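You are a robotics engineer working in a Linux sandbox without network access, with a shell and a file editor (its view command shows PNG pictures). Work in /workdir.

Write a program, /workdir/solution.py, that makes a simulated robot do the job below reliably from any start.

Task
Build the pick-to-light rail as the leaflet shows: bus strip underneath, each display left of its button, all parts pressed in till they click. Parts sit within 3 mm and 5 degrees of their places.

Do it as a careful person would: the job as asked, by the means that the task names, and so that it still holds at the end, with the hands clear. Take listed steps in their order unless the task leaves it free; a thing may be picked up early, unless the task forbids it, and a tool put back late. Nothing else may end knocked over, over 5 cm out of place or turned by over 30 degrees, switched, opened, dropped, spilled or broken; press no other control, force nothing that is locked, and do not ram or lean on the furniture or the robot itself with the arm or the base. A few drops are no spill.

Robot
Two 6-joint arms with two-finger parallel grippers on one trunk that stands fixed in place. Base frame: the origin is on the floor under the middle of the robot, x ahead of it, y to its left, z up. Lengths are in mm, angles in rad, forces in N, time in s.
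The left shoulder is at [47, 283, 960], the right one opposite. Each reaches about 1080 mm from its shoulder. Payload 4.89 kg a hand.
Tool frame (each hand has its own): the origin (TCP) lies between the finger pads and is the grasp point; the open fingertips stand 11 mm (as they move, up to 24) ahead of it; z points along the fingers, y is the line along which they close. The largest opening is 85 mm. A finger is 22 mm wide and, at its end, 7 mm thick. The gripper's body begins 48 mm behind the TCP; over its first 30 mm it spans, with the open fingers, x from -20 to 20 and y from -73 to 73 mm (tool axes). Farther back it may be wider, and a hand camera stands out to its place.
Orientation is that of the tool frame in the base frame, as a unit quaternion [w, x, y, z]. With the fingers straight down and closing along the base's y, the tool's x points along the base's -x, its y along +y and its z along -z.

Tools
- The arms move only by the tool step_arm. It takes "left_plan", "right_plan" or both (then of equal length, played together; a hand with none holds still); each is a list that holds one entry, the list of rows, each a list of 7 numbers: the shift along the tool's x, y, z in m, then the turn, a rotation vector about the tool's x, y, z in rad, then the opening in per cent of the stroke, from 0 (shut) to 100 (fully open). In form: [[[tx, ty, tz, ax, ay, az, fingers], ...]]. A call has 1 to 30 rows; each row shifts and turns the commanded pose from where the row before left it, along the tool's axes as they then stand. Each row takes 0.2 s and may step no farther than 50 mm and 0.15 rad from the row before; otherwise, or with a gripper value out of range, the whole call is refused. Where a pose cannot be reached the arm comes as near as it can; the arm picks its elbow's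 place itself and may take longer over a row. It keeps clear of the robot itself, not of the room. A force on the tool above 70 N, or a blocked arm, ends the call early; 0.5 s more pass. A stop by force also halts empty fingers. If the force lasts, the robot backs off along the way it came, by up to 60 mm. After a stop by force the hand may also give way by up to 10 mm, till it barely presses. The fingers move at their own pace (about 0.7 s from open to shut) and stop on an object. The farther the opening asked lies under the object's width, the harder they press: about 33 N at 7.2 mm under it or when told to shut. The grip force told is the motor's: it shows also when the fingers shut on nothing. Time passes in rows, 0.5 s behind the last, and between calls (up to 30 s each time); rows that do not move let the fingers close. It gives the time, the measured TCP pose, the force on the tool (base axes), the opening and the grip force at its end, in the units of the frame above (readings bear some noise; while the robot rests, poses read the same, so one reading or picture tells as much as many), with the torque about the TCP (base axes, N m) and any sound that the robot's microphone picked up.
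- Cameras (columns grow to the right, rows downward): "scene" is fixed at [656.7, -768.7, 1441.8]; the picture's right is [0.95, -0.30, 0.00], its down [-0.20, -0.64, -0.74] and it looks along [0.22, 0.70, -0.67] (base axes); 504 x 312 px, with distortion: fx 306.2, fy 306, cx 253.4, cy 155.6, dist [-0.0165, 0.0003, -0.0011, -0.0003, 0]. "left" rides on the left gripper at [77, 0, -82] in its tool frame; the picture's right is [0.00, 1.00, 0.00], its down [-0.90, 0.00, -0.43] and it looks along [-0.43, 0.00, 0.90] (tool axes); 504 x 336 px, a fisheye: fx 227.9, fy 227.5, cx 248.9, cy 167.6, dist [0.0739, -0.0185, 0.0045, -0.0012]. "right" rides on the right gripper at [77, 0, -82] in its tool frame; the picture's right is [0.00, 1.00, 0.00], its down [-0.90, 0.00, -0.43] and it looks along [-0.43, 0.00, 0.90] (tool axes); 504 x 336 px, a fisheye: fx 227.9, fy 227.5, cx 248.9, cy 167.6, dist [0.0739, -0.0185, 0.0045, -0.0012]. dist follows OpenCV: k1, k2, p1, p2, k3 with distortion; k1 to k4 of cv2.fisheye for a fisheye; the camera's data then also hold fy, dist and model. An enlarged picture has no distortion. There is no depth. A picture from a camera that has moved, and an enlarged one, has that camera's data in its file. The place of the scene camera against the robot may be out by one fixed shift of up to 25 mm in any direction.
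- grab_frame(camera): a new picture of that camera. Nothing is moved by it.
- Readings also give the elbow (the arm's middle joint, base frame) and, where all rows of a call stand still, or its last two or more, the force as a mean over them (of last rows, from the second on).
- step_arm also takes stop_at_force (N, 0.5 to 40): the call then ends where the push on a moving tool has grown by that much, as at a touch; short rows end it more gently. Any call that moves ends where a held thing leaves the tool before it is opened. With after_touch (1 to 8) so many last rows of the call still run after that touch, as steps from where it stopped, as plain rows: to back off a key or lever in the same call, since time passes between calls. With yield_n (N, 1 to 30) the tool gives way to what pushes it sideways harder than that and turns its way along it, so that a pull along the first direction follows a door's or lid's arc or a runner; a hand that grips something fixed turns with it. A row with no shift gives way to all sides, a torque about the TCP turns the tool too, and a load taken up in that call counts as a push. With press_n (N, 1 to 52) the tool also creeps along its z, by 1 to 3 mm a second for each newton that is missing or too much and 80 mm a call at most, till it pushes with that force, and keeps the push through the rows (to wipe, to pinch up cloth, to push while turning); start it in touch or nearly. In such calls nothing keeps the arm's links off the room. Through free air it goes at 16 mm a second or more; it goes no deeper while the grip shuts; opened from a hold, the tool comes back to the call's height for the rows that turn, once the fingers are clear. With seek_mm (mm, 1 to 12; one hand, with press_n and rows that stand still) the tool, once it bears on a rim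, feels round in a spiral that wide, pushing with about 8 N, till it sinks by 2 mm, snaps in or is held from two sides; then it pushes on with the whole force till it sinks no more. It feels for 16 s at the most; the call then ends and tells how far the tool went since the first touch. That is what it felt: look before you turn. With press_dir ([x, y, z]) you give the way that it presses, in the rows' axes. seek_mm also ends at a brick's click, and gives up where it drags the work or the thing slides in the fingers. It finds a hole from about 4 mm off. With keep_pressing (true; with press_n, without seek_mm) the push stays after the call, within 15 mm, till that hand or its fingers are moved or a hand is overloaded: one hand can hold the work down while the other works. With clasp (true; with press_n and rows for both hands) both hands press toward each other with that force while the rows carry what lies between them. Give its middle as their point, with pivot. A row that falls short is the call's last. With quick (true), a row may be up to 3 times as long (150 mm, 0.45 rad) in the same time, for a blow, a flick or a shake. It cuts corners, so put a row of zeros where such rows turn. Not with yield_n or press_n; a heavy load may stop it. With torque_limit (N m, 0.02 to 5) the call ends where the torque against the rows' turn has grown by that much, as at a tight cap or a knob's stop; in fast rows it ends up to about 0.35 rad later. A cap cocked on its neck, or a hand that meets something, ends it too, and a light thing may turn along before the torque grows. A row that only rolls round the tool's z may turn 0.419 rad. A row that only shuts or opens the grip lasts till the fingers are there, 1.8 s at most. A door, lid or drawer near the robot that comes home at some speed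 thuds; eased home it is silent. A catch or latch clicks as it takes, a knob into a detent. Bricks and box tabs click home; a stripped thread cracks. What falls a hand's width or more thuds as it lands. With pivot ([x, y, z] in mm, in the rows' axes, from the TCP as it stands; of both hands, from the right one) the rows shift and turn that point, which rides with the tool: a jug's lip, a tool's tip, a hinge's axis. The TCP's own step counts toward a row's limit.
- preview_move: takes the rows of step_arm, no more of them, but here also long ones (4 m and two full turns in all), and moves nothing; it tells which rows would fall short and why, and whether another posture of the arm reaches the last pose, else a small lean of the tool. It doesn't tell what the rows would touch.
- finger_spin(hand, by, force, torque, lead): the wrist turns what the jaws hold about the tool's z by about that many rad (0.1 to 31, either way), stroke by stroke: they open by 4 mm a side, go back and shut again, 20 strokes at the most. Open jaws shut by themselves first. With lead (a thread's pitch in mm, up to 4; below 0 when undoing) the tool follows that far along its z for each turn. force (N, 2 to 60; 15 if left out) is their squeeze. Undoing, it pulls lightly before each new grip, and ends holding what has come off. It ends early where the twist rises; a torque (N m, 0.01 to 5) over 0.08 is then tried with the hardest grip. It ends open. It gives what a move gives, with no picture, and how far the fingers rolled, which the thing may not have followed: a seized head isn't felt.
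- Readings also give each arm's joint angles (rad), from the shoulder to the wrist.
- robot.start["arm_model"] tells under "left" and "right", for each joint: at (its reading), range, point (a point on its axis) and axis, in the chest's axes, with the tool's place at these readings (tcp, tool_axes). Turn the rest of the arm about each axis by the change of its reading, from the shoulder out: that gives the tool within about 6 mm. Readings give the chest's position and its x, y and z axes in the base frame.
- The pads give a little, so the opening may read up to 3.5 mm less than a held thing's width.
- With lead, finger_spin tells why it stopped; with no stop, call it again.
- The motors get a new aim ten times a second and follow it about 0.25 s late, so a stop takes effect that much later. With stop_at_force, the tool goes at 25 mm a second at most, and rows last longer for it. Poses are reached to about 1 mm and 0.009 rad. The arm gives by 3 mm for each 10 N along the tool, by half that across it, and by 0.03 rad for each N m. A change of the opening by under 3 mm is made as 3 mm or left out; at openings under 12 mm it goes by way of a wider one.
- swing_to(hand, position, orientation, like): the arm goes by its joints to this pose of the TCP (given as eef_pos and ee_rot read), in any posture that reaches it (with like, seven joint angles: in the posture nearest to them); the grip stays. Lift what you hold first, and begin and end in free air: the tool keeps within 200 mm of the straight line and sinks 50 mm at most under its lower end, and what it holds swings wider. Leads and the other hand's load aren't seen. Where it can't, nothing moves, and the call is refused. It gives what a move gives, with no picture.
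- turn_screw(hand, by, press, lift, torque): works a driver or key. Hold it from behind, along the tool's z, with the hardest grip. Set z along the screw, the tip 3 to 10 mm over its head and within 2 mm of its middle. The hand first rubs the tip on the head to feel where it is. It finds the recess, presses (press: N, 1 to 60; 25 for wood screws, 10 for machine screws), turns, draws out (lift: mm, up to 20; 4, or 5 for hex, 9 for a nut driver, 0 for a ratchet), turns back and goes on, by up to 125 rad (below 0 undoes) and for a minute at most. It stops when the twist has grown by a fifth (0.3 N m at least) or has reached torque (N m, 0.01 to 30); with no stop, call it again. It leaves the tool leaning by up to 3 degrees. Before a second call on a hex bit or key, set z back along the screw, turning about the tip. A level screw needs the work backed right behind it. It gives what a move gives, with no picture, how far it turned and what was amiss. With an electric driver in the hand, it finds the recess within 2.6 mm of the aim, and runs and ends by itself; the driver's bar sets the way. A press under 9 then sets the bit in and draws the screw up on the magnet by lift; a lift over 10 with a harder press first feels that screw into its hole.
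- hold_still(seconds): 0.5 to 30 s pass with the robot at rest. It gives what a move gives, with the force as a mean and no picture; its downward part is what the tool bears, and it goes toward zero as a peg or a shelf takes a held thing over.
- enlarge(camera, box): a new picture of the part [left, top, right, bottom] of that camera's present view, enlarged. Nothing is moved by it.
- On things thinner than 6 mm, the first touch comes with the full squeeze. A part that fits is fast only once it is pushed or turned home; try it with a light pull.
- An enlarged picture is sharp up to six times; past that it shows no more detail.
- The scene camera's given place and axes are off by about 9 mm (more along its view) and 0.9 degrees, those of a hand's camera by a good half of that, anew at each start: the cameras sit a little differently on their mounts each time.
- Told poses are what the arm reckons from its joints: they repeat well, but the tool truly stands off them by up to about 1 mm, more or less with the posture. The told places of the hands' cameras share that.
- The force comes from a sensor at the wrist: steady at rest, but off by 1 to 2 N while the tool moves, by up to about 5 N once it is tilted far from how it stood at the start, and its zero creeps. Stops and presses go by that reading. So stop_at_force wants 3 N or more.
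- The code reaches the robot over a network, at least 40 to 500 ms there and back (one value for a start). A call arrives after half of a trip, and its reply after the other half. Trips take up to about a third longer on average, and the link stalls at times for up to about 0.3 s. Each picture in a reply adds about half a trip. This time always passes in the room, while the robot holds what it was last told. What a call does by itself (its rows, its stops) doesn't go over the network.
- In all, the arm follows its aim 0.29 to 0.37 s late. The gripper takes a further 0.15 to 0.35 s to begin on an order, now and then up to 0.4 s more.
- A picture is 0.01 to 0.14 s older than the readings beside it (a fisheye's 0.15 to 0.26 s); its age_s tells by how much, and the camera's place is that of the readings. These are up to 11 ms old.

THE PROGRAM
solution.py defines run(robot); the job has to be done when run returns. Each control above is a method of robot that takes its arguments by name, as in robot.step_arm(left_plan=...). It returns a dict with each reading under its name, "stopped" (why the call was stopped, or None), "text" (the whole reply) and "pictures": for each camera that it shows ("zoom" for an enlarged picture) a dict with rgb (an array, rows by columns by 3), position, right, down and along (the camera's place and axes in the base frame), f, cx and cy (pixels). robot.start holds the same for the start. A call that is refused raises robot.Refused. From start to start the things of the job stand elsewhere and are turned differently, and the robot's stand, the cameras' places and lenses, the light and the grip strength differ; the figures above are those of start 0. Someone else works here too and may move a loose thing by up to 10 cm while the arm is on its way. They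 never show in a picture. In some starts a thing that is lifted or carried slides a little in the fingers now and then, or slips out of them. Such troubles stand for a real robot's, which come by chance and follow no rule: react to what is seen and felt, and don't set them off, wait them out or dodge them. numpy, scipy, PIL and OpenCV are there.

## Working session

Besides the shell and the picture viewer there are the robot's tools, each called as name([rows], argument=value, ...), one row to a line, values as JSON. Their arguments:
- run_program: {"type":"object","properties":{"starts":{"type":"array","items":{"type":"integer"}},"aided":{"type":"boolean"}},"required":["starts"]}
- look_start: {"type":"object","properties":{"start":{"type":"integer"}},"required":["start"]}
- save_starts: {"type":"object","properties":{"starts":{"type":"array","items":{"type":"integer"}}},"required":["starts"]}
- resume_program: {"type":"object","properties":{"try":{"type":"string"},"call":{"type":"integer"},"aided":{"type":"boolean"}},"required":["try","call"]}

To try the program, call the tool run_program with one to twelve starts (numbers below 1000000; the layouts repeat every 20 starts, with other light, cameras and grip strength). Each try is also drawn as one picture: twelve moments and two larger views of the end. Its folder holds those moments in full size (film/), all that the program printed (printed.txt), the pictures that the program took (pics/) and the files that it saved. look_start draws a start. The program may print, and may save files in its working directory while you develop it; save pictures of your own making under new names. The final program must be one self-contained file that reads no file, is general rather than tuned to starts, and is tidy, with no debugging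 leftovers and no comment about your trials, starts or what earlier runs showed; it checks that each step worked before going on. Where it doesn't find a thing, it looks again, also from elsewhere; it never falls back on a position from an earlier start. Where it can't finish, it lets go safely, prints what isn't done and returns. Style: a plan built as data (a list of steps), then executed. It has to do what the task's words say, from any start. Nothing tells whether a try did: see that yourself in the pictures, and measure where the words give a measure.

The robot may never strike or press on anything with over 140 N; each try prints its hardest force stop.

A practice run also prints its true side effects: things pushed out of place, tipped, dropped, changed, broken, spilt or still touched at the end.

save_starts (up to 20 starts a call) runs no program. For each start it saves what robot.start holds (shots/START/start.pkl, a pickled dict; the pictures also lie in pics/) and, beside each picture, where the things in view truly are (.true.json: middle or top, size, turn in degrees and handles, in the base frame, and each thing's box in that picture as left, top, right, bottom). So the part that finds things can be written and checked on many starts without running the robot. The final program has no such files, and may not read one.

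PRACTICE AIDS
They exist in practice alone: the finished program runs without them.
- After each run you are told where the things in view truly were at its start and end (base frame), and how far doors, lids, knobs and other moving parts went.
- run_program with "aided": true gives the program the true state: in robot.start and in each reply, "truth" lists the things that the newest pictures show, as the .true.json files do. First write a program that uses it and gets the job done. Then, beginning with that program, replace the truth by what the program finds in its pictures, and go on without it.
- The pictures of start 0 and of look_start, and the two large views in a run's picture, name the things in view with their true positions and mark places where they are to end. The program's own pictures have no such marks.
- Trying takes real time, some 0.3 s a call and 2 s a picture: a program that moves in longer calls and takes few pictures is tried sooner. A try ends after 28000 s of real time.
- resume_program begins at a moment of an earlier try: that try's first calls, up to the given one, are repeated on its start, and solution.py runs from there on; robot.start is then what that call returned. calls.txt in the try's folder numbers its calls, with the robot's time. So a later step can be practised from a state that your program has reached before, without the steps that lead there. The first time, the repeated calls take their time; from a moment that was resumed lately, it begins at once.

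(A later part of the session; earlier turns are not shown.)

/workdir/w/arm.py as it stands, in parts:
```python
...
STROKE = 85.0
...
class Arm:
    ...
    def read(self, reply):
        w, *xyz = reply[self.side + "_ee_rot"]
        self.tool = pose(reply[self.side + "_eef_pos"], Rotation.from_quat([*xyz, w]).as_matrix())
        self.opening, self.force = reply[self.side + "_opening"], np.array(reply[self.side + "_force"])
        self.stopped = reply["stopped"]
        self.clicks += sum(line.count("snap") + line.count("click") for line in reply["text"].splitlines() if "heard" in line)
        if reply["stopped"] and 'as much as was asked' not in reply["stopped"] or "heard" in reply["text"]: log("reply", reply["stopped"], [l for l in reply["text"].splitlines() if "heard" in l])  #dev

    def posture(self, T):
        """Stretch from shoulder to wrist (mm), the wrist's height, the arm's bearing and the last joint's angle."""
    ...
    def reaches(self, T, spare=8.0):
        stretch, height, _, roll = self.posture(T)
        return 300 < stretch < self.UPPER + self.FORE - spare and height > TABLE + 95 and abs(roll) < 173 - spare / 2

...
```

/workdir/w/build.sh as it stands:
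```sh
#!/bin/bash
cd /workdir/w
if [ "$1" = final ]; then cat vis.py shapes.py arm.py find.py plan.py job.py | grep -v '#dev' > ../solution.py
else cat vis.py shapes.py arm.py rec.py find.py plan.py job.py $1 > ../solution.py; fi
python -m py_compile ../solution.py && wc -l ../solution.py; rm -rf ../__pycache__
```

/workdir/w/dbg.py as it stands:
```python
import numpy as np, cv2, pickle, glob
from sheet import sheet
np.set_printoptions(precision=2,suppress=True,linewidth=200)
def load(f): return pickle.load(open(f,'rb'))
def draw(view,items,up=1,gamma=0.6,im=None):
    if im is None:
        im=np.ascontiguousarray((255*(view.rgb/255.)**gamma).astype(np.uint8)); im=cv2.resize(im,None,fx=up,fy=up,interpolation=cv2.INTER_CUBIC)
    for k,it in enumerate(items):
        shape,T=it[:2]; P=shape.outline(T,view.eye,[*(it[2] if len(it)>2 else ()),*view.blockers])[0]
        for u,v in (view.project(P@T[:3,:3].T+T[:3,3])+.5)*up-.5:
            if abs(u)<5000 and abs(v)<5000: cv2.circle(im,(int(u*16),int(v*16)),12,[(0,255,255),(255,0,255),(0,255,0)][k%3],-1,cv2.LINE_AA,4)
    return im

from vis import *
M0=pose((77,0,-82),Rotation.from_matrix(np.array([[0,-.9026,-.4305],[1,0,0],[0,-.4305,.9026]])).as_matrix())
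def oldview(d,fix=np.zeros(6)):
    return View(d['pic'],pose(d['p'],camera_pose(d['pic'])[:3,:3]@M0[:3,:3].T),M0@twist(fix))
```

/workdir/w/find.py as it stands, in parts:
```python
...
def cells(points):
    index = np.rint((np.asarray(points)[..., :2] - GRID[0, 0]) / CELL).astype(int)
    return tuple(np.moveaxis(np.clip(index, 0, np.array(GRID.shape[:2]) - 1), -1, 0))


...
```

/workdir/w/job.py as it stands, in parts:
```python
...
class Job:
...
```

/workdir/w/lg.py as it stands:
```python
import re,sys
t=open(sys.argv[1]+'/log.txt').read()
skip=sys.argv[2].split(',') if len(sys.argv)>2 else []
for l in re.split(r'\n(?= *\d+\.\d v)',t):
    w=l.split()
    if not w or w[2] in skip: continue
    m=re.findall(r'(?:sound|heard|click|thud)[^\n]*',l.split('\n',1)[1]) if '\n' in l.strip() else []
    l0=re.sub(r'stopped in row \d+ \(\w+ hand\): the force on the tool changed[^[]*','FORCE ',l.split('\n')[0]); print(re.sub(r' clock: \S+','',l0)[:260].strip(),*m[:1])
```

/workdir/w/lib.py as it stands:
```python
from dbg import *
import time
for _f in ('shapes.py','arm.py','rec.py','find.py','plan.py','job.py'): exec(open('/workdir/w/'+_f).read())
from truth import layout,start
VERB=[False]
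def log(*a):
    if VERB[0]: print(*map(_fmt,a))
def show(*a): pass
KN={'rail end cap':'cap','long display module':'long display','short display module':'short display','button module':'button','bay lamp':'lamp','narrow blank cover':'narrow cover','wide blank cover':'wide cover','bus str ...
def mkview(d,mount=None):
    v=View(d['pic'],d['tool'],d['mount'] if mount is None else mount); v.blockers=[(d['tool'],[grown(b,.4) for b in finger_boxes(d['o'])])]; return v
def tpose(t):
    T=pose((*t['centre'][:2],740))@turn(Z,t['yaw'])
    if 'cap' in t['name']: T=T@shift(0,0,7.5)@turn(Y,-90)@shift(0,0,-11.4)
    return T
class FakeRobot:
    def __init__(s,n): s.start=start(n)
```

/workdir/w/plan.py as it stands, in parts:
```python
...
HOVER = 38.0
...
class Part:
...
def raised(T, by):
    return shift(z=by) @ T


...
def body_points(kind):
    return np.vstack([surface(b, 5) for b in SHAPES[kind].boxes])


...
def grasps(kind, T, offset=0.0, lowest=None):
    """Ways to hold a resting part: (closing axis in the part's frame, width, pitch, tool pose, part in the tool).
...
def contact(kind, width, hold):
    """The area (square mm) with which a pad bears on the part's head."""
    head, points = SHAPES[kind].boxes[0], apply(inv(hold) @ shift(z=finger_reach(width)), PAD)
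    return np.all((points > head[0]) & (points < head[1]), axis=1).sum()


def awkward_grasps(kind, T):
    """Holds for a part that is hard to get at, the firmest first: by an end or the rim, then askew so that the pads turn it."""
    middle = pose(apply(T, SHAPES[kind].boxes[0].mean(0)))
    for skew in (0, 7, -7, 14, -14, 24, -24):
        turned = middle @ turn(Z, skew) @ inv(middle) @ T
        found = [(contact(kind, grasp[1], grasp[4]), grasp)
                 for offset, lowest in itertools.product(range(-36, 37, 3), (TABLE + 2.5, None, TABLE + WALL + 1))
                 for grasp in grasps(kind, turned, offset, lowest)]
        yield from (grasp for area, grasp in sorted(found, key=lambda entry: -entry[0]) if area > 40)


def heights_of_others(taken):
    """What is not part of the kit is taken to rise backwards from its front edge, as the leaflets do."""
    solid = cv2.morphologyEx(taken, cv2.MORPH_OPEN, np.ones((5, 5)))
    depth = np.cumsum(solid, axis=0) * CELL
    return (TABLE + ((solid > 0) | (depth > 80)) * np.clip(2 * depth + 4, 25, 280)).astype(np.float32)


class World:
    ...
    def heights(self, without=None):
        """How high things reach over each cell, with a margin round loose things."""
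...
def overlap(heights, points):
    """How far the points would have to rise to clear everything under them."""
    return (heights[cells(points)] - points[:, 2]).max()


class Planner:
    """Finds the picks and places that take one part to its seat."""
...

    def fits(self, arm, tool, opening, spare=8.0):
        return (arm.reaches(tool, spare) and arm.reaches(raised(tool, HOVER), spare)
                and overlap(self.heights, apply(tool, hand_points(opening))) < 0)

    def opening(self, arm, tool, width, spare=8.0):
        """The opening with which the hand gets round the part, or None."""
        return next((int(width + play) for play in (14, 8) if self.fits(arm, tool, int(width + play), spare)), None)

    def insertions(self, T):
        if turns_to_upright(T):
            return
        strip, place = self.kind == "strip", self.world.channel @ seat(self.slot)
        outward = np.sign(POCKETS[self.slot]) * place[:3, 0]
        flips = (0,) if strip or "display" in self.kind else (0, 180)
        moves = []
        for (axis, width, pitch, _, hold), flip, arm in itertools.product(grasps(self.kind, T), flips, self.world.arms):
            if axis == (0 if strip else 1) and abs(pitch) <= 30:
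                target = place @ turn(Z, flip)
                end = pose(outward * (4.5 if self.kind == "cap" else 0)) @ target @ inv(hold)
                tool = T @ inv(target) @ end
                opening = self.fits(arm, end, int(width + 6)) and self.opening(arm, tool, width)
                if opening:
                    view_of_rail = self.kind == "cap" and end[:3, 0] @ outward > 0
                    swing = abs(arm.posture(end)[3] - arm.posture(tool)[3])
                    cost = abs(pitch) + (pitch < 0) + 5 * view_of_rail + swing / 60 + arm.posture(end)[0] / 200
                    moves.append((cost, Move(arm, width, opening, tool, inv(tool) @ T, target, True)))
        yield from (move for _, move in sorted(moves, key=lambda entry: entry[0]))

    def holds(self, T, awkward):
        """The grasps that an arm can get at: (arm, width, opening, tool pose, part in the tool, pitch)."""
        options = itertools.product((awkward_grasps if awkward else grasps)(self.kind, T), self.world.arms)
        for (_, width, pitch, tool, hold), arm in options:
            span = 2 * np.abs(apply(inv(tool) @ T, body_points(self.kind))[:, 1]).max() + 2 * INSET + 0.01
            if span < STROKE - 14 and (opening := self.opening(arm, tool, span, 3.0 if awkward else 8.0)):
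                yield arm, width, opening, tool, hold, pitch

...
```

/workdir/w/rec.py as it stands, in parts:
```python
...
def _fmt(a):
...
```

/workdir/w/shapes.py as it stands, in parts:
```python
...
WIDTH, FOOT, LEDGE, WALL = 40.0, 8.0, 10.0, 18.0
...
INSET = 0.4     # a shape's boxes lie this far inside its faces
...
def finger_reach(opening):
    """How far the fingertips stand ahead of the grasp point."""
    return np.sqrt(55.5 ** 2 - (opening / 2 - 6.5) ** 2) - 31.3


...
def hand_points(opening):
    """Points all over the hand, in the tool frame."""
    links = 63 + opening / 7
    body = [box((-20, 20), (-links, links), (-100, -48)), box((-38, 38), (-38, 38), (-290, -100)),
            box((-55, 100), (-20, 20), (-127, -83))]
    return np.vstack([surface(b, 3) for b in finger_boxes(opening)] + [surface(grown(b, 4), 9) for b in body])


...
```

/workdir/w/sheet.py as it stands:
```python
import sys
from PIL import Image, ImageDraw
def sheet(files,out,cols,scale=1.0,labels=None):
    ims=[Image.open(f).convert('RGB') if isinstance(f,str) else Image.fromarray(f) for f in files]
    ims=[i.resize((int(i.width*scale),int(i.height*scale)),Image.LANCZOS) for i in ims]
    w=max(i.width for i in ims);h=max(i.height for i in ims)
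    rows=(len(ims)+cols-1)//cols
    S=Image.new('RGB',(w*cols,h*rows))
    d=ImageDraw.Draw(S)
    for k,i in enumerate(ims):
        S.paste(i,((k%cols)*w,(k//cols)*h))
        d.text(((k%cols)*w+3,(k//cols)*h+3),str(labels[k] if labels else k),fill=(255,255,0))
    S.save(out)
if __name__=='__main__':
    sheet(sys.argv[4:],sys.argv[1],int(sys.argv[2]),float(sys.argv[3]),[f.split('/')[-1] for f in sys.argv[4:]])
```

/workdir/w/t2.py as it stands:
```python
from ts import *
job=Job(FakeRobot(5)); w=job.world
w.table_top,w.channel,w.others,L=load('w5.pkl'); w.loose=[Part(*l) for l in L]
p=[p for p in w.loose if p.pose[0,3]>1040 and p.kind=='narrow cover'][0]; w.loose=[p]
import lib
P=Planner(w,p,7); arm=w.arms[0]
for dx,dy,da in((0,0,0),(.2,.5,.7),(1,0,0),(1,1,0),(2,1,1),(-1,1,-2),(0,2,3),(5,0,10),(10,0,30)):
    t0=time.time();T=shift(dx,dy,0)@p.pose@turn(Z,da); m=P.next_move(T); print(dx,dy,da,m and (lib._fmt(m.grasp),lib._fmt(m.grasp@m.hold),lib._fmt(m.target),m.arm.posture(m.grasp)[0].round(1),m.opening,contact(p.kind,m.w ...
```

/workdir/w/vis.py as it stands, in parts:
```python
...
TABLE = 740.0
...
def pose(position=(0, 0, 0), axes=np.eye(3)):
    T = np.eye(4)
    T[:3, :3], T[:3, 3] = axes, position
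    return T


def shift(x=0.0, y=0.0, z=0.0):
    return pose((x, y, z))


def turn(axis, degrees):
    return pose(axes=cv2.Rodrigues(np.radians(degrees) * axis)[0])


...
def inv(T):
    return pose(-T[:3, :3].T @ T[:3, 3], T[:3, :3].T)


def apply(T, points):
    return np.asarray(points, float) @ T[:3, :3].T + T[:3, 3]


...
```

```bash
cd /workdir/w && python - <<'E'
s=open('plan.py').read()
old=s[s.index('def awkward_grasps'):s.index('def heights_of_others')]
new='''def awkward_grasps(kind, T):
    """Holds for a part that is hard to get at, the firmest first: by an end or the rim, then askew so that the pads turn it."""
    ways = itertools.product(range(-36, 37, 3), (TABLE + 2.5, None, TABLE + WALL + 1))
    found = [(contact(kind, grasp[1], grasp[4]), grasp) for way in ways for grasp in grasps(kind, T, *way)]
    found = [grasp for area, grasp in sorted(found, key=lambda entry: -entry[0]) if area > 40]
    for skew, (axis, width, pitch, tool, hold) in itertools.product((0, 4, -4, 8, -8, 15, -15, 24, -24), found):
        pinch = pose(apply(tool, (0, 0, finger_reach(width) - 6)))
        yield axis, width, pitch, pinch @ turn(Z, skew) @ inv(pinch) @ tool, hold


'''
s=s.replace(old,new)
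s=s.replace('''            span = 2 * np.abs(apply(inv(tool) @ T, body_points(self.kind))[:, 1]).max() + 2 * INSET + 0.01
            if span < STROKE - 14 and (opening := self.opening(arm, tool, span, 3.0 if awkward else 8.0)):
''','''            span = width + 30 * np.linalg.norm((tool @ hold - T)[:3, :3], 2)
            if opening := self.opening(arm, tool, min(round(span), STROKE - 14), 3.0 if awkward else 8.0):
''')
open('plan.py','w').write(s)
E
python t2.py | cut -c1-170
```

```text
0 0 0 ('<1030.0 70.6 764.8|-163.7 52.0 -0.0>', '<1063.8 80.5 740.0|106.3 -0.0 -0.0>', '<656.0 -112.0 740.0|106.3 -0.0 -0.0>', np.float64(813.8), 34, np.int64(48)) 2.2
0.2 0.5 0.7 ('<1030.0 71.7 764.8|-167.0 52.0 0.0>', '<1064.4 79.6 740.0|103.0 -0.0 -0.0>', '<656.0 -112.0 740.0|103.0 -0.0 -0.0>', np.float64(807.9), 36, np.int64(48)) 2.
1 0 0 None 2.1
1 1 0 None 2.1
2 1 1 None 2.1
-1 1 -2 ('<1030.1 73.2 766.1|14.3 -45.0 -0.0>', '<1062.8 81.5 740.0|104.3 -0.0 -0.0>', '<656.0 -112.0 740.0|104.3 -0.0 -0.0>', np.float64(812.1), 28, np.int64(51)) 0.9
0 2 3 ('<1030.2 71.8 764.8|-164.7 52.0 0.0>', '<1064.3 81.1 740.0|105.3 -0.0 -0.0>', '<656.0 -112.0 740.0|105.3 -0.0 -0.0>', np.float64(811.8), 36, np.int64(48)) 2.1
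5 0 10 None 2.1
10 0 30 None 2.1
```

```bash
cd /workdir/w && cat > t3.py <<'E'
from ts import *
job=Job(FakeRobot(5)); w=job.world
w.table_top,w.channel,w.others,L=load('w5.pkl'); w.loose=[Part(*l) for l in L]
p=[p for p in w.loose if p.pose[0,3]>1040 and p.kind=='narrow cover'][0]; w.loose=[p]
import lib
P=Planner(w,p,7); arm=w.arms[0]
T=shift(1,0,0)@p.pose
R=[]
for a,wd,pi,tool,hold in awkward_grasps(p.kind,T):
    span = wd + 30 * np.linalg.norm((tool @ hold - T)[:3, :3], 2)
    if arm.posture(tool)[0]<816:
        pts=apply(tool,hand_points(int(round(span)+8))); o=P.heights[cells(pts)]-pts[:,2]; k=o.argmax()
        R.append((round(o.max(),1),pi,lib._fmt(tool),np.round(arm.posture(tool),0),round(span),contact(p.kind,wd,hold),pts[k].round(),apply(inv(tool),pts[k]).round()))
for r in sorted(R,key=lambda r:r[0])[:8]: print(*r)
H=P.heights-740
i,j=cells(np.array([1000,96]))
np.set_printoptions(linewidth=250)
print(H[i:i+26:2,j:j+14].astype(int))
E
python t3.py | cut -c1-200
```

```text
-1.5 59 <1029.5 71.3 763.2|-167.7 59.0 0.0> [809. 806. -18. 163.] 22 44 [1039.   96.  742.] [-11. -22.  24.]
-1.4 52 <1031.0 70.6 764.8|-163.7 52.0 -0.0> [815. 841. -18. 157.] 20 48 [1036.   94.  741.] [-11. -21.  24.]
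0.9 52 <1030.7 71.6 764.8|-167.7 52.0 0.0> [807. 840. -18. 161.] 22 48 [1020.  118.  787.] [ 17. -48. -14.]
1.6 59 <1035.2 73.0 770.5|-167.7 59.0 0.0> [812. 813. -18. 163.] 22 49 [1004.  115.  763.] [-17. -48. -14.]
4.0 59 <1032.4 72.2 763.2|-167.7 59.0 0.0> [811. 806. -18. 163.] 22 75 [1004.  115.  761.] [-11. -48. -14.]
4.3 59 <1038.1 73.9 770.5|-167.7 59.0 0.0> [814. 813. -18. 163.] 22 65 [1021.  119.  788.] [ 11. -48. -14.]
5.3 52 <1033.6 72.4 764.8|-167.7 52.0 0.0> [810. 839. -17. 161.] 22 78 [1019.  118.  783.] [ 11. -48. -14.]
5.6 -52 <1036.5 73.3 772.1|12.3 -52.0 0.0> [811. 847. -17. -19.] 22 46 [1026.  117.  794.] [-17.  45. -14.]
[[  0   0   0   0   0   0   0   0   0   0   0  25  25  25]
 [  0   0   0   0   0   0   0   0   0   0  25  25  25  25]
 [  0   0   0   0   0   0   0   0   0  25  25  25  25  25]
 [  0   0   0   0   0   0   0   0   0  25  25  32  32  32]
 [  0   0   0   0   0   0   0   0  25  28  32  40  40  40]
 [  0   0   0   0   0   0   0   0  25  36  40  48  48  48]
 [  0   0   0   0   0   0   0   0  28  44  48  56  56  56]
 [  0   0   0   0   0   0   0  25  36  52  56  64  64  64]
 [  0   0   0   0   0   0   0  25  44  60  64  72  72  72]
 [  0   0   0   0   0   0   0  28  52  68  72  80  80  80]
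 [  0   0   0   0   0   0  25  36  60  76  80  88  88  88]
 [  0   0   0   0   0   0  25  44  68  84  88  96  96  96]
 [  0   0   0   0   0  25  25  52  76  92  96 104 104 104]]
```

```bash
cd /workdir/w && python - <<'E'
s=open('plan.py').read()
s=s.replace("(0, 4, -4, 8, -8, 15, -15, 24, -24)","(0, 2, -2, 4, -4, 8, -8, 15, -15, 24, -24)")
old=s[s.index('    def fits('):s.index('    def insertions(')]
new='''    def fits(self, arm, tool, opening, awkward=False):
        spare, graze = (3.0, 3.0) if awkward else (8.0, 0.0)
        return (arm.reaches(tool, spare) and arm.reaches(raised(tool, HOVER), spare)
                and overlap(self.heights, apply(tool, hand_points(opening))) < graze)

    def opening(self, arm, tool, width, awkward=False):
        """The opening with which the hand gets round the part, or None."""
        return next((int(width + play) for play in (14, 8) if self.fits(arm, tool, int(width + play), awkward)), None)

'''
s=s.replace(old,new)
s=s.replace("STROKE - 14), 3.0 if awkward else 8.0)","STROKE - 14), awkward)")
open('plan.py','w').write(s)
E
python t2.py | cut -c1-170; ./build.sh
```

```text
0 0 0 ('<1030.0 70.6 764.8|-163.7 52.0 -0.0>', '<1063.8 80.5 740.0|106.3 -0.0 -0.0>', '<656.0 -112.0 740.0|106.3 -0.0 -0.0>', np.float64(813.8), 34, np.int64(48)) 1.3
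0.2 0.5 0.7 ('<1033.0 72.1 764.8|-165.0 52.0 -0.0>', '<1064.2 80.4 740.0|105.0 -0.0 -0.0>', '<656.0 -112.0 740.0|105.0 -0.0 -0.0>', np.float64(813.7), 35, np.int64(78)) 1
1 0 0 ('<1033.7 72.0 764.8|-165.7 52.0 -0.0>', '<1065.0 79.9 740.0|104.3 -0.0 -0.0>', '<656.0 -112.0 740.0|104.3 -0.0 -0.0>', np.float64(813.2), 35, np.int64(78)) 1.6
1 1 0 ('<1030.8 72.1 764.8|-165.7 52.0 -0.0>', '<1065.0 80.8 740.0|104.3 -0.0 -0.0>', '<656.0 -112.0 740.0|104.3 -0.0 -0.0>', np.float64(810.6), 35, np.int64(48)) 2.6
2 1 1 ('<1032.0 71.5 764.8|-164.7 52.0 -0.0>', '<1066.0 80.8 740.0|105.3 -0.0 -0.0>', '<656.0 -112.0 740.0|105.3 -0.0 -0.0>', np.float64(813.5), 35, np.int64(48)) 2.5
-1 1 -2 ('<1031.5 73.6 764.8|-165.7 52.0 0.0>', '<1062.8 81.5 740.0|104.3 -0.0 -0.0>', '<656.0 -112.0 740.0|104.3 -0.0 -0.0>', np.float64(810.6), 28, np.int64(78)) 1.0
0 2 3 ('<1033.1 72.8 764.8|-164.7 52.0 0.0>', '<1064.2 81.3 740.0|105.3 -0.0 -0.0>', '<656.0 -112.0 740.0|105.3 -0.0 -0.0>', np.float64(813.9), 30, np.int64(78)) 1.9
5 0 10 None 2.5
10 0 30 None 2.5
1319 ../solution.py
```

run_program(starts=[1,4,5,8,9,12,15,17], aided=true)

```text
start 1: the program ran to its end; ended at 737 s after 339 calls; force stops 0; side effects: none; picture: runs/018_start1/film.png
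truly, at the start (base frame, mm): light rail channel middle [795.0, -44.0, 749.0], turned -86.0 degrees; bus strip middle [713.0, -50.0, 754.0], turned -90.0 degrees; rail end cap middle [895.0, -14.0, 748.0], turned -17.0 degrees; long display module middle [688.0, -352.0, 751.0], turned 80.0 degrees; narrow blank cover middle [853.0, 249.0, 749.0], turned 180.0 degrees; short display module middle [647.0, 227.0, 751.0], turned -27.0 degrees; wide blank cover middle [931.0, -362.0, 749.0], turned -171.0 degrees; button module middle [650.0, -221.0, 751.0], turned 72.0 degrees; narrow blank cover middle [656.0, -136.0, 749.0], turned 58.0 degrees; short display module middle [900.0, -139.0, 751.0], turned -3.0 degrees; wide blank cover middle [636.0, 55.0, 749.0], turned -130.0 degrees; button module middle [834.0, 362.0, 751.0], turned -141.0 degrees; bay lamp middle [944.0, 273.0, 757.0], turned -165.0 degrees; rail end cap middle [913.0, 127.0, 748.0], turned 139.0 degrees
truly, at the end (base frame, mm): light rail channel middle [785.0, -47.0, 749.0], turned -86.0 degrees; bus strip middle [786.0, -46.0, 757.0], turned -86.0 degrees; rail end cap middle [801.0, -282.0, 762.0], turned -86.0 degrees; long display module middle [774.0, 139.0, 761.0], turned -87.0 degrees; narrow blank cover middle [777.0, 87.0, 760.0], turned 94.0 degrees; short display module middle [791.0, -131.0, 765.0], turned -86.0 degrees; wide blank cover middle [794.0, -175.0, 760.0], turned -86.0 degrees; button module middle [786.0, -62.0, 762.0], turned 94.0 degrees; narrow blank cover middle [788.0, -91.0, 760.0], turned 94.0 degrees; short display module middle [779.0, 47.0, 761.0], turned -86.0 degrees; wide blank cover middle [784.0, -27.0, 760.0], turned -87.0 degrees; button module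 middle [796.0, -209.0, 762.0], turned -86.0 degrees; bay lamp middle [799.0, -251.0, 767.0], turned 94.0 degrees; rail end cap middle [770.0, 189.0, 762.0], turned -86.0 degrees
fit the narrow cover in place 3 from the arrow: the narrow cover is no longer where it was
The rail is built.

start 4: the program ran to its end; ended at 571 s after 304 calls; force stops 0; side effects: none; picture: runs/018_start4/film.png
truly, at the start (base frame, mm): light rail channel middle [826.0, -111.0, 749.0], turned -91.0 degrees; bus strip middle [626.0, -112.0, 754.0], turned -91.0 degrees; rail end cap middle [712.0, -221.0, 748.0], turned -1.0 degrees; long display module middle [841.0, -552.0, 751.0], turned -126.0 degrees; narrow blank cover middle [758.0, -66.0, 749.0], turned 147.0 degrees; short display module middle [828.0, 214.0, 751.0], turned -90.0 degrees; wide blank cover middle [758.0, -498.0, 749.0], turned 31.0 degrees; button module middle [947.0, -291.0, 751.0], turned 6.0 degrees; narrow blank cover middle [758.0, -235.0, 749.0], turned 12.0 degrees; short display module middle [964.0, -518.0, 751.0], turned -158.0 degrees; wide blank cover middle [923.0, 288.0, 749.0], turned 94.0 degrees; button module middle [715.0, 65.0, 751.0], turned -23.0 degrees; bay lamp middle [952.0, 161.0, 757.0], turned -168.0 degrees; rail end cap middle [878.0, 372.0, 748.0], turned 142.0 degrees
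truly, at the end (base frame, mm): light rail channel middle [818.0, -110.0, 749.0], turned -90.0 degrees; bus strip middle [818.0, -110.0, 757.0], turned -90.0 degrees; rail end cap middle [816.0, -346.0, 762.0], turned 90.0 degrees; long display module middle [819.0, 76.0, 761.0], turned -90.0 degrees; narrow blank cover middle [819.0, 23.0, 760.0], turned 90.0 degrees; short display module middle [818.0, -16.0, 761.0], turned -91.0 degrees; wide blank cover middle [817.0, -239.0, 760.0], turned 90.0 degrees; button module middle [818.0, -125.0, 762.0], turned 90.0 degrees; narrow blank cover middle [817.0, -155.0, 760.0], turned 90.0 degrees; short display module middle [817.0, -194.0, 762.0], turned -91.0 degrees; wide blank cover middle [818.0, -91.0, 760.0], turned 90.0 degrees; button module middle [817.0, -273.0, 762.0], turned -90.0 degrees; bay lamp middle [816.0, -315.0, 767.0], turned 90.0 degrees; rail end cap middle [820.0, 126.0, 762.0], turned -90.0 degrees
The rail is built.

start 5: the program ran to its end; ended at 656 s after 301 calls; force stops 0; side effects: none; picture: runs/018_start5/film.png
truly, at the start (base frame, mm): light rail channel middle [796.0, -28.0, 749.0], turned -86.0 degrees; bus strip middle [663.0, -23.0, 754.0], turned -85.0 degrees; rail end cap middle [742.0, -375.0, 748.0], turned 169.0 degrees; long display module middle [899.0, -344.0, 751.0], turned 67.0 degrees; narrow blank cover middle [1064.0, 81.0, 749.0], turned 107.0 degrees; short display module middle [787.0, 304.0, 751.0], turned -54.0 degrees; wide blank cover middle [886.0, -257.0, 749.0], turned -7.0 degrees; button module middle [641.0, -351.0, 751.0], turned -113.0 degrees; narrow blank cover middle [985.0, -283.0, 749.0], turned 172.0 degrees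; short display module middle [906.0, -143.0, 751.0], turned -144.0 degrees; wide blank cover middle [708.0, 390.0, 749.0], turned 16.0 degrees; button module middle [815.0, 439.0, 751.0], turned -94.0 degrees; bay lamp middle [925.0, 384.0, 757.0], turned -32.0 degrees; rail end cap middle [948.0, 289.0, 748.0], turned 139.0 degrees
truly, at the end (base frame, mm): light rail channel middle [788.0, -27.0, 749.0], turned -86.0 degrees; bus strip middle [788.0, -27.0, 757.0], turned -86.0 degrees; rail end cap middle [806.0, -263.0, 762.0], turned 94.0 degrees; long display module middle [775.0, 158.0, 762.0], turned -86.0 degrees; narrow blank cover middle [779.0, 106.0, 760.0], turned 95.0 degrees; short display module middle [782.0, 66.0, 762.0], turned -86.0 degrees; wide blank cover middle [787.0, -8.0, 760.0], turned 94.0 degrees; button module middle [790.0, -42.0, 762.0], turned -86.0 degrees; narrow blank cover middle [792.0, -72.0, 760.0], turned -86.0 degrees; short display module middle [795.0, -111.0, 762.0], turned -86.0 degrees; wide blank cover middle [798.0, -156.0, 760.0], turned 94.0 degrees; button module middle [800.0, -190.0, 761.0], turned -86.0 degrees; bay lamp middle [804.0, -232.0, 767.0], turned -86.0 degrees; rail end cap middle [771.0, 208.0, 762.0], turned -86.0 degrees
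The rail is built.

start 8: the program ran to its end; ended at 612 s after 285 calls; force stops 0; side effects: none; picture: runs/018_start8/film.png
truly, at the start (base frame, mm): light rail channel middle [800.0, 41.0, 749.0], turned -89.0 degrees; bus strip middle [724.0, 111.0, 754.0], turned -94.0 degrees; rail end cap middle [901.0, 171.0, 748.0], turned 3.0 degrees; long display module middle [879.0, -53.0, 751.0], turned 105.0 degrees; narrow blank cover middle [983.0, 391.0, 749.0], turned -77.0 degrees; short display module middle [679.0, 446.0, 751.0], turned -164.0 degrees; wide blank cover middle [962.0, -64.0, 749.0], turned 127.0 degrees; button module middle [637.0, -78.0, 751.0], turned 124.0 degrees; narrow blank cover middle [837.0, -281.0, 749.0], turned -2.0 degrees; short display module middle [947.0, -185.0, 751.0], turned -180.0 degrees; wide blank cover middle [979.0, 59.0, 749.0], turned -16.0 degrees; button module middle [833.0, 329.0, 751.0], turned -130.0 degrees; bay lamp middle [777.0, 498.0, 757.0], turned 146.0 degrees; rail end cap middle [618.0, 199.0, 748.0], turned 62.0 degrees
truly, at the end (base frame, mm): light rail channel middle [791.0, 42.0, 749.0], turned -89.0 degrees; bus strip middle [791.0, 42.0, 757.0], turned -89.0 degrees; rail end cap middle [785.0, 278.0, 762.0], turned 92.0 degrees; long display module middle [786.0, 227.0, 762.0], turned -89.0 degrees; narrow blank cover middle [788.0, 175.0, 760.0], turned -88.0 degrees; short display module middle [789.0, 135.0, 762.0], turned -89.0 degrees; wide blank cover middle [794.0, -87.0, 760.0], turned 91.0 degrees; button module middle [791.0, 27.0, 761.0], turned 91.0 degrees; narrow blank cover middle [792.0, -3.0, 760.0], turned 91.0 degrees; short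 display module middle [793.0, -42.0, 762.0], turned -88.0 degrees; wide blank cover middle [791.0, 61.0, 760.0], turned -89.0 degrees; button module middle [795.0, -121.0, 761.0], turned -89.0 degrees; bay lamp middle [796.0, -163.0, 767.0], turned 91.0 degrees; rail end cap middle [797.0, -194.0, 762.0], turned 91.0 degrees
fit the long display in place 2 from the arrow: the long display is no longer where it was
The rail is built.

start 9: the program ran to its end; ended at 767 s after 395 calls; force stops 0; side effects: none; picture: runs/018_start9/film.png
truly, at the start (base frame, mm): light rail channel middle [828.0, 2.0, 749.0], turned -94.0 degrees; bus strip middle [713.0, 50.0, 754.0], turned -90.0 degrees; rail end cap middle [663.0, -186.0, 748.0], turned 7.0 degrees; long display module middle [945.0, -395.0, 751.0], turned 44.0 degrees; narrow blank cover middle [890.0, 387.0, 749.0], turned -167.0 degrees; short display module middle [955.0, 176.0, 751.0], turned 158.0 degrees; wide blank cover middle [950.0, -297.0, 749.0], turned -111.0 degrees; button module middle [647.0, -398.0, 751.0], turned 19.0 degrees; narrow blank cover middle [758.0, -17.0, 749.0], turned -165.0 degrees; short display module middle [956.0, -102.0, 751.0], turned 100.0 degrees; wide blank cover middle [912.0, 4.0, 749.0], turned 160.0 degrees; button module middle [820.0, 366.0, 751.0], turned -33.0 degrees; bay lamp middle [639.0, 287.0, 757.0], turned -131.0 degrees; rail end cap middle [967.0, 326.0, 748.0], turned -176.0 degrees
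truly, at the end (base frame, mm): light rail channel middle [820.0, 2.0, 749.0], turned -95.0 degrees; bus strip middle [820.0, 2.0, 757.0], turned -95.0 degrees; rail end cap middle [801.0, -233.0, 762.0], turned 86.0 degrees; long display module middle [835.0, 188.0, 761.0], turned -95.0 degrees; narrow blank cover middle [817.0, -42.0, 760.0], turned 85.0 degrees; short display module middle [828.0, 95.0, 762.0], turned -95.0 degrees; wide blank cover middle [810.0, -126.0, 760.0], turned -95.0 degrees; button module middle [807.0, -161.0, 761.0], turned 86.0 degrees; narrow blank cover middle [831.0, 135.0, 760.0], turned -94.0 degrees; short display module middle [814.0, -82.0, 761.0], turned -95.0 degrees; wide blank cover middle [822.0, 21.0, 760.0], turned 86.0 degrees; button module middle [819.0, -13.0, 762.0], turned -94.0 degrees; bay lamp middle [804.0, -202.0, 767.0], turned -95.0 degrees; rail end cap middle [839.0, 237.0, 762.0], turned -94.0 degrees
fit the long display in place 2 from the arrow: the long display is no longer where it was
fit the narrow cover in place 8 from the arrow: the channel is no longer where it was
fit the narrow cover in place 8 from the arrow: no narrow cover was found
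fit the narrow cover in place 8 from the arrow: no narrow cover was found
fit the narrow cover in place 8 from the arrow: no narrow cover was found
fit the narrow cover in place 8 from the arrow: no narrow cover was found
Not done: fit the narrow cover in place 8 from the arrow

start 12: the program ran to its end; ended at 270 s after 99 calls; force stops 0; side effects: none; picture: runs/018_start12/film.png
truly, at the start (base frame, mm): light rail channel middle [873.0, 194.0, 749.0], turned -90.0 degrees; bus strip middle [797.0, 127.0, 754.0], turned 88.0 degrees; rail end cap middle [834.0, -248.0, 748.0], turned -126.0 degrees; long display module middle [741.0, -275.0, 751.0], turned 105.0 degrees; narrow blank cover middle [954.0, 241.0, 749.0], turned 80.0 degrees; short display module middle [754.0, 472.0, 751.0], turned 121.0 degrees; wide blank cover middle [864.0, -141.0, 749.0], turned -137.0 degrees; button module middle [800.0, -145.0, 751.0], turned 0.0 degrees; narrow blank cover middle [999.0, -184.0, 749.0], turned 178.0 degrees; short display module middle [710.0, -69.0, 751.0], turned -103.0 degrees; wide blank cover middle [1007.0, 431.0, 749.0], turned 97.0 degrees; button module middle [837.0, 522.0, 751.0], turned 136.0 degrees; bay lamp middle [717.0, 226.0, 757.0], turned 155.0 degrees; rail end cap middle [732.0, 348.0, 748.0], turned 58.0 degrees
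truly, at the end (base frame, mm): light rail channel middle [873.0, 194.0, 749.0], turned -90.0 degrees; bus strip middle [797.0, 127.0, 754.0], turned 88.0 degrees; rail end cap middle [834.0, -248.0, 748.0], turned -126.0 degrees; long display module middle [741.0, -275.0, 751.0], turned 105.0 degrees; narrow blank cover middle [954.0, 241.0, 749.0], turned 80.0 degrees; short display module middle [754.0, 472.0, 751.0], turned 121.0 degrees; wide blank cover middle [864.0, -141.0, 749.0], turned -137.0 degrees; button module middle [800.0, -145.0, 751.0], turned 0.0 degrees; narrow blank cover middle [999.0, -184.0, 749.0], turned 178.0 degrees; short display module middle [710.0, -69.0, 751.0], turned -103.0 degrees; wide blank cover middle [1007.0, 431.0, 749.0], turned 97.0 degrees; button module middle [837.0, 522.0, 751.0], turned 136.0 degrees; bay lamp middle [717.0, 226.0, 757.0], turned 155.0 degrees; rail end cap middle [732.0, 348.0, 748.0], turned 58.0 degrees
fit the strip in place 5 from the arrow: no strip was found
fit the strip in place 5 from the arrow: no strip was found
fit the strip in place 5 from the arrow: no strip was found
fit the strip in place 5 from the arrow: no strip was found
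fit the strip in place 5 from the arrow: no strip was found
Not done: fit the strip in place 5 from the arrow; fit the long display in place 2 from the arrow; fit the short display in place 4 from the arrow; fit the short display in place 9 from the arrow; fit the lamp in place 12 from the arrow; fit the button in place 7 from the arrow; fit the button in place 11 from the arrow; fit the cap in place 1 from the arrow; fit the cap in place 13 from the arrow; fit the wide cover in place 6 from the arrow; fit the wide cover in place 10 from the arrow; fit the narrow cover in place 3 from the arrow; fit the narrow cover in place 8 from the arrow

start 15: the program ran to its end; ended at 564 s after 282 calls; force stops 0; side effects: none; picture: runs/018_start15/film.png
truly, at the start (base frame, mm): light rail channel middle [805.0, 149.0, 749.0], turned 86.0 degrees; bus strip middle [678.0, 99.0, 754.0], turned 105.0 degrees; rail end cap middle [891.0, -254.0, 748.0], turned -136.0 degrees; long display module middle [858.0, -168.0, 751.0], turned 119.0 degrees; narrow blank cover middle [890.0, 378.0, 749.0], turned -78.0 degrees; short display module middle [721.0, 540.0, 751.0], turned 179.0 degrees; wide blank cover middle [656.0, -181.0, 749.0], turned -52.0 degrees; button module middle [766.0, -214.0, 751.0], turned 108.0 degrees; narrow blank cover middle [828.0, -342.0, 749.0], turned 35.0 degrees; short display module middle [894.0, -7.0, 751.0], turned 41.0 degrees; wide blank cover middle [952.0, -109.0, 749.0], turned -163.0 degrees; button module middle [953.0, 111.0, 751.0], turned 157.0 degrees; bay lamp middle [646.0, 432.0, 757.0], turned -5.0 degrees; rail end cap middle [807.0, 456.0, 748.0], turned -137.0 degrees
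truly, at the end (base frame, mm): light rail channel middle [802.0, 149.0, 749.0], turned 86.0 degrees; bus strip middle [801.0, 149.0, 757.0], turned 86.0 degrees; rail end cap middle [787.0, -87.0, 762.0], turned -94.0 degrees; long display module middle [790.0, -37.0, 761.0], turned 86.0 degrees; narrow blank cover middle [804.0, 193.0, 760.0], turned -94.0 degrees; short display module middle [807.0, 232.0, 761.0], turned 86.0 degrees; wide blank cover middle [810.0, 277.0, 760.0], turned -94.0 degrees; button module middle [812.0, 311.0, 761.0], turned 86.0 degrees; narrow blank cover middle [793.0, 15.0, 760.0], turned 87.0 degrees; short display module middle [796.0, 55.0, 762.0], turned 87.0 degrees; wide blank cover middle [800.0, 129.0, 760.0], turned -94.0 degrees; button module middle [803.0, 163.0, 762.0], turned 86.0 degrees; bay lamp middle [815.0, 353.0, 767.0], turned -94.0 degrees; rail end cap middle [817.0, 384.0, 762.0], turned -93.0 degrees
The rail is built.

start 17: the program ran to its end; ended at 566 s after 277 calls; force stops 0; side effects: none; picture: runs/018_start17/film.png
truly, at the start (base frame, mm): light rail channel middle [817.0, 99.0, 749.0], turned -80.0 degrees; bus strip middle [713.0, 100.0, 754.0], turned -90.0 degrees; rail end cap middle [801.0, -191.0, 748.0], turned -85.0 degrees; long display module middle [884.0, -265.0, 751.0], turned -136.0 degrees; narrow blank cover middle [862.0, 452.0, 749.0], turned 168.0 degrees; short display module middle [652.0, 242.0, 751.0], turned -41.0 degrees; wide blank cover middle [967.0, 127.0, 749.0], turned -155.0 degrees; button module middle [979.0, -7.0, 751.0], turned -24.0 degrees; narrow blank cover middle [930.0, -79.0, 749.0], turned 42.0 degrees; short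 display module middle [640.0, -30.0, 751.0], turned 135.0 degrees; wide blank cover middle [923.0, 328.0, 749.0], turned 42.0 degrees; button module middle [738.0, 429.0, 751.0], turned 45.0 degrees; bay lamp middle [659.0, 336.0, 757.0], turned 177.0 degrees; rail end cap middle [920.0, 190.0, 748.0], turned 49.0 degrees
truly, at the end (base frame, mm): light rail channel middle [807.0, 98.0, 749.0], turned -81.0 degrees; bus strip middle [807.0, 99.0, 757.0], turned -81.0 degrees; rail end cap middle [844.0, -135.0, 762.0], turned -81.0 degrees; long display module middle [778.0, 282.0, 762.0], turned -81.0 degrees; narrow blank cover middle [786.0, 230.0, 760.0], turned 98.0 degrees; short display module middle [792.0, 191.0, 762.0], turned -81.0 degrees; wide blank cover middle [804.0, 118.0, 760.0], turned -81.0 degrees; button module middle [809.0, 84.0, 762.0], turned -81.0 degrees; narrow blank cover middle [814.0, 55.0, 760.0], turned 99.0 degrees; short display module middle [820.0, 15.0, 762.0], turned -81.0 degrees; wide blank cover middle [827.0, -28.0, 760.0], turned 99.0 degrees; button module middle [832.0, -63.0, 761.0], turned 99.0 degrees; bay lamp middle [839.0, -104.0, 767.0], turned 99.0 degrees; rail end cap middle [770.0, 332.0, 762.0], turned 99.0 degrees
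The rail is built.
```

```bash
cd /workdir; python w/lg.py runs/018_start1 found,travel,pressing | awk '/move short display 8/,/move lamp/' | cut -c1-200; echo; python w/lg.py runs/018_start9 found,travel,pressing | awk '/move narrow cover 7/,/SETBACK.*no narrow/' | head -40| cut -c1-200; echo;  python w/lg.py runs/018_start12 travel | head -24 | cut -c1-200
```

```text
187.1 v026 move short display 8 right True 54 <646.9 227.3 772.6|152.9 0.0 0.0> <798.8 -128.2 750.0|-85.9 0.0 0.0>
193.4 v027 pick short display right 0.96 0.82 [-1.14 0.14 -0.70 -0.01 -0.15 0.01]
200.0 v027 gripped 0.10 [-0.10 0.30 0.40] [-0.50 0.55 -0.03 0.09 0.18 -0.15]
203.5 v028 in hand short display 0.89 [-0.06 0.08 2.25 0.17 -0.58 -0.22]
203.5 v029 rail 0.77 [4.64 -0.39 -0.19 -0.05 -0.03 0.02]
208.8 v029 touch True [-0.84 -0.74 6.44 0.11 -0.01 0.14]
213.2 v029 press 25 0 [2.60 1.70 2.20] [-1.61 -1.57 1.65 0.09 -0.50 0.06]
217.5 v029 press 40 0 [1.30 1.50 3.30] [-1.40 -3.64 -4.16 -0.15 -0.41 -0.10]
225.3 v030 rail 0.79 [0.23 -3.14 -0.19 -0.03 0.01 -0.43]
225.3 v030 seat short display 0.46 [-0.18 0.06 -0.65 -0.65 0.24 0.03]
232.2 v030 push touch 2.97
236.6 v030 pushed 0 2.97
240.4 v031 rail 0.93 [-0.10 0.08 -0.31 0.04 -0.00 -0.10]
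240.4 v031 seat short display 0.49 [-0.01 0.01 -0.33 -0.51 0.16 -0.10]
240.4 v031 move lamp 11 left False 54 <944.9 272.1 772.6|14.7 0.0 0.0> <656.0 -56.0 740.0|14.7 0.0 0.0>

597.9 v084 move narrow cover 7 left True 54 <888.8 387.6 772.6|12.8 0.0 0.0> <815.8 -42.8 750.0|-94.6 0.0 0.0>
601.7 v085 pick narrow cover left 0.92 0.93 [0.17 -1.23 -0.86 0.01 0.05 -0.27]
607.3 v085 gripped 0.00 [0.30 0.20 0.30] [-0.04 -0.15 0.41 -0.04 0.41 -0.18]
612.5 v086 in hand narrow cover 0.90 [0.05 -0.09 -0.35 0.09 -0.10 -0.19]
612.5 v087 rail 0.74 [0.08 -0.15 -1.52 -0.03 0.12 0.00]
616.5 v087 touch True [-0.39 -0.76 13.80 0.11 0.11 -0.17]
620.5 v087 press 25 0 [3.60 -0.90 4.90] [-0.54 -0.57 12.82 1.87 0.67 -0.10]
627.9 v088 rail 0.42 [-1.82 -0.56 0.00 0.00 0.03 -0.06]
627.9 v088 seat narrow cover 0.59 [0.54 0.14 1.11 -0.21 0.50 -0.10]
634.2 v088 push touch 1.08
636.6 v088 reply None ['heard: snap']
638.2 v088 pushed 1 -0.12
641.6 v089 rail 0.35 [3.92 0.01 0.21 -0.00 0.01 -0.02]
641.6 v089 SETBACK fit the narrow cover in place 8 from the arrow the channel is no longer where it was
667.5 v101 channel <819.9 1.3 740.0|-94.3 0.0 -0.0> 0.57
667.5 v101 SETBACK fit the narrow cover in place 8 from the arrow no narrow cover was found

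28.6 v013 channel <872.4 193.1 740.0|-90.1 -0.0 0.0> 0.93
28.6 v013 strip <1159.0 333.3 740.0|89.7 0.0 -0.0> 0.00
28.6 v013 found long display 0.71 <740.8 -275.7 740.0|105.5 0.0 -0.0> 0.99
28.6 v013 found short display 0.77 <709.2 -69.6 740.0|-103.3 0.0 0.0> 0.99
28.6 v013 found button 0.78 <837.2 520.6 740.0|135.6 -0.0 -0.0> 0.99
28.6 v013 found lamp 0.40 <717.4 224.9 740.0|154.9 0.0 0.0> 1.00
28.6 v013 found short display 0.75 <754.6 470.7 740.0|121.2 0.0 -0.0> 1.00
28.6 v013 found button 0.91 <800.2 -144.8 740.0|-179.8 -0.0 0.0> 1.00
28.6 v013 found wide cover 0.68 <864.1 -141.1 740.0|41.9 -0.0 -0.0> 0.99
28.6 v013 found wide cover 0.85 <1007.1 429.7 740.0|97.0 -0.0 -0.0> 0.97
28.6 v013 found cap 0.74 <738.5 356.1 747.5|58.2 -90.0 0.0> 0.98
28.6 v013 found cap -0.29 <801.5 98.5 740.0|137.2 0.0 0.0> 0.70
28.6 v013 found narrow cover 0.78 <999.3 -184.8 740.0|-2.0 0.0 0.0> 0.98
28.6 v013 found cap 0.75 <827.7 -257.8 747.5|-126.6 -90.0 0.0> 1.00
28.6 v013 found narrow cover 0.56 <953.1 239.0 740.0|81.3 0.0 -0.0> 1.00
28.6 v013 SETBACK fit the strip in place 5 from the arrow no strip was found
80.1 v025 channel <872.6 193.2 740.0|-90.1 -0.0 0.0> 0.93
80.1 v025 strip <1159.7 332.2 740.0|90.8 -0.0 -0.0> 0.00
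80.1 v025 found short display 0.67 <709.4 -69.1 740.0|-103.4 0.0 0.0> 1.00
80.1 v025 found long display 0.76 <740.9 -275.2 740.0|104.9 0.0 -0.0> 0.99
80.1 v025 found button 0.74 <837.3 520.6 740.0|135.5 -0.0 -0.0> 0.99
80.1 v025 found lamp 0.45 <717.5 225.2 740.0|154.9 0.0 0.0> 1.00
80.1 v025 found short display 0.76 <754.6 470.9 740.0|121.2 0.0 -0.0> 1.00
80.1 v025 found button 0.82 <800.2 -144.2 740.0|-179.8 -0.0 -0.0> 1.00
```

```bash
cd /workdir && python w/lg.py runs/018_start1 found,travel,pressing | awk '/move strip/,/move short display 8/' | grep -E 'rail|seat|press|touch' | cut -c1-200; cd runs/018_start1; python ../../w/sheet.py /workdir/w/x.png 3 1 o029.jpg o030.jpg o031.jpg
```

```text
82.9 v016 rail 0.92 [-0.22 -0.49 -0.08 -0.05 -0.04 0.06]
88.6 v016 touch True [-0.54 -0.06 0.93 -0.22 0.13 -0.22]
92.8 v016 press 10 0 [0.50 -2.20 1.50] [-0.69 -0.09 1.04 -0.00 -0.11 -0.33]
96.8 v017 rail 1.00 [-0.02 0.02 0.27 -0.03 -0.01 -0.05]
96.8 v017 seat strip 0.92 [-0.53 0.10 0.29 -0.29 -0.36 0.11]
120.7 v020 rail 0.81 [-0.07 -0.22 -0.02 0.00 -0.01 0.00]
126.4 v020 touch True [0.12 0.14 4.94 0.02 -0.23 -0.31]
130.7 v020 press 25 1 [2.30 1.90 2.90] [0.56 -0.89 -1.15 0.05 0.10 -0.15]
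134.3 v021 rail 0.97 [0.72 -0.98 -0.34 -0.01 0.02 0.15]
134.3 v021 seat long display 0.99 [0.02 -0.02 -0.11 -0.00 0.35 -0.30]
150.0 v024 rail 0.87 [-0.21 0.04 -0.85 0.07 0.03 -0.01]
155.4 v024 touch True [-0.17 -0.26 5.01 0.08 0.25 0.13]
159.8 v024 press 25 0 [3.00 -0.70 1.90] [0.89 -0.39 0.61 0.17 0.65 0.29]
164.1 v024 press 40 0 [3.20 1.70 4.00] [1.59 -3.07 -3.18 -1.17 -0.76 0.63]
172.3 v025 rail 0.89 [-0.43 -2.48 -0.49 0.06 -0.09 0.33]
172.3 v025 seat short display 0.60 [0.44 -0.09 3.71 -1.58 1.20 -0.48]
179.0 v025 push touch 4.59
187.1 v026 rail 0.87 [0.38 0.01 -0.88 0.07 -0.09 0.03]
187.1 v026 seat short display 0.97 [0.08 -0.24 0.28 -1.05 0.03 -0.10]
```

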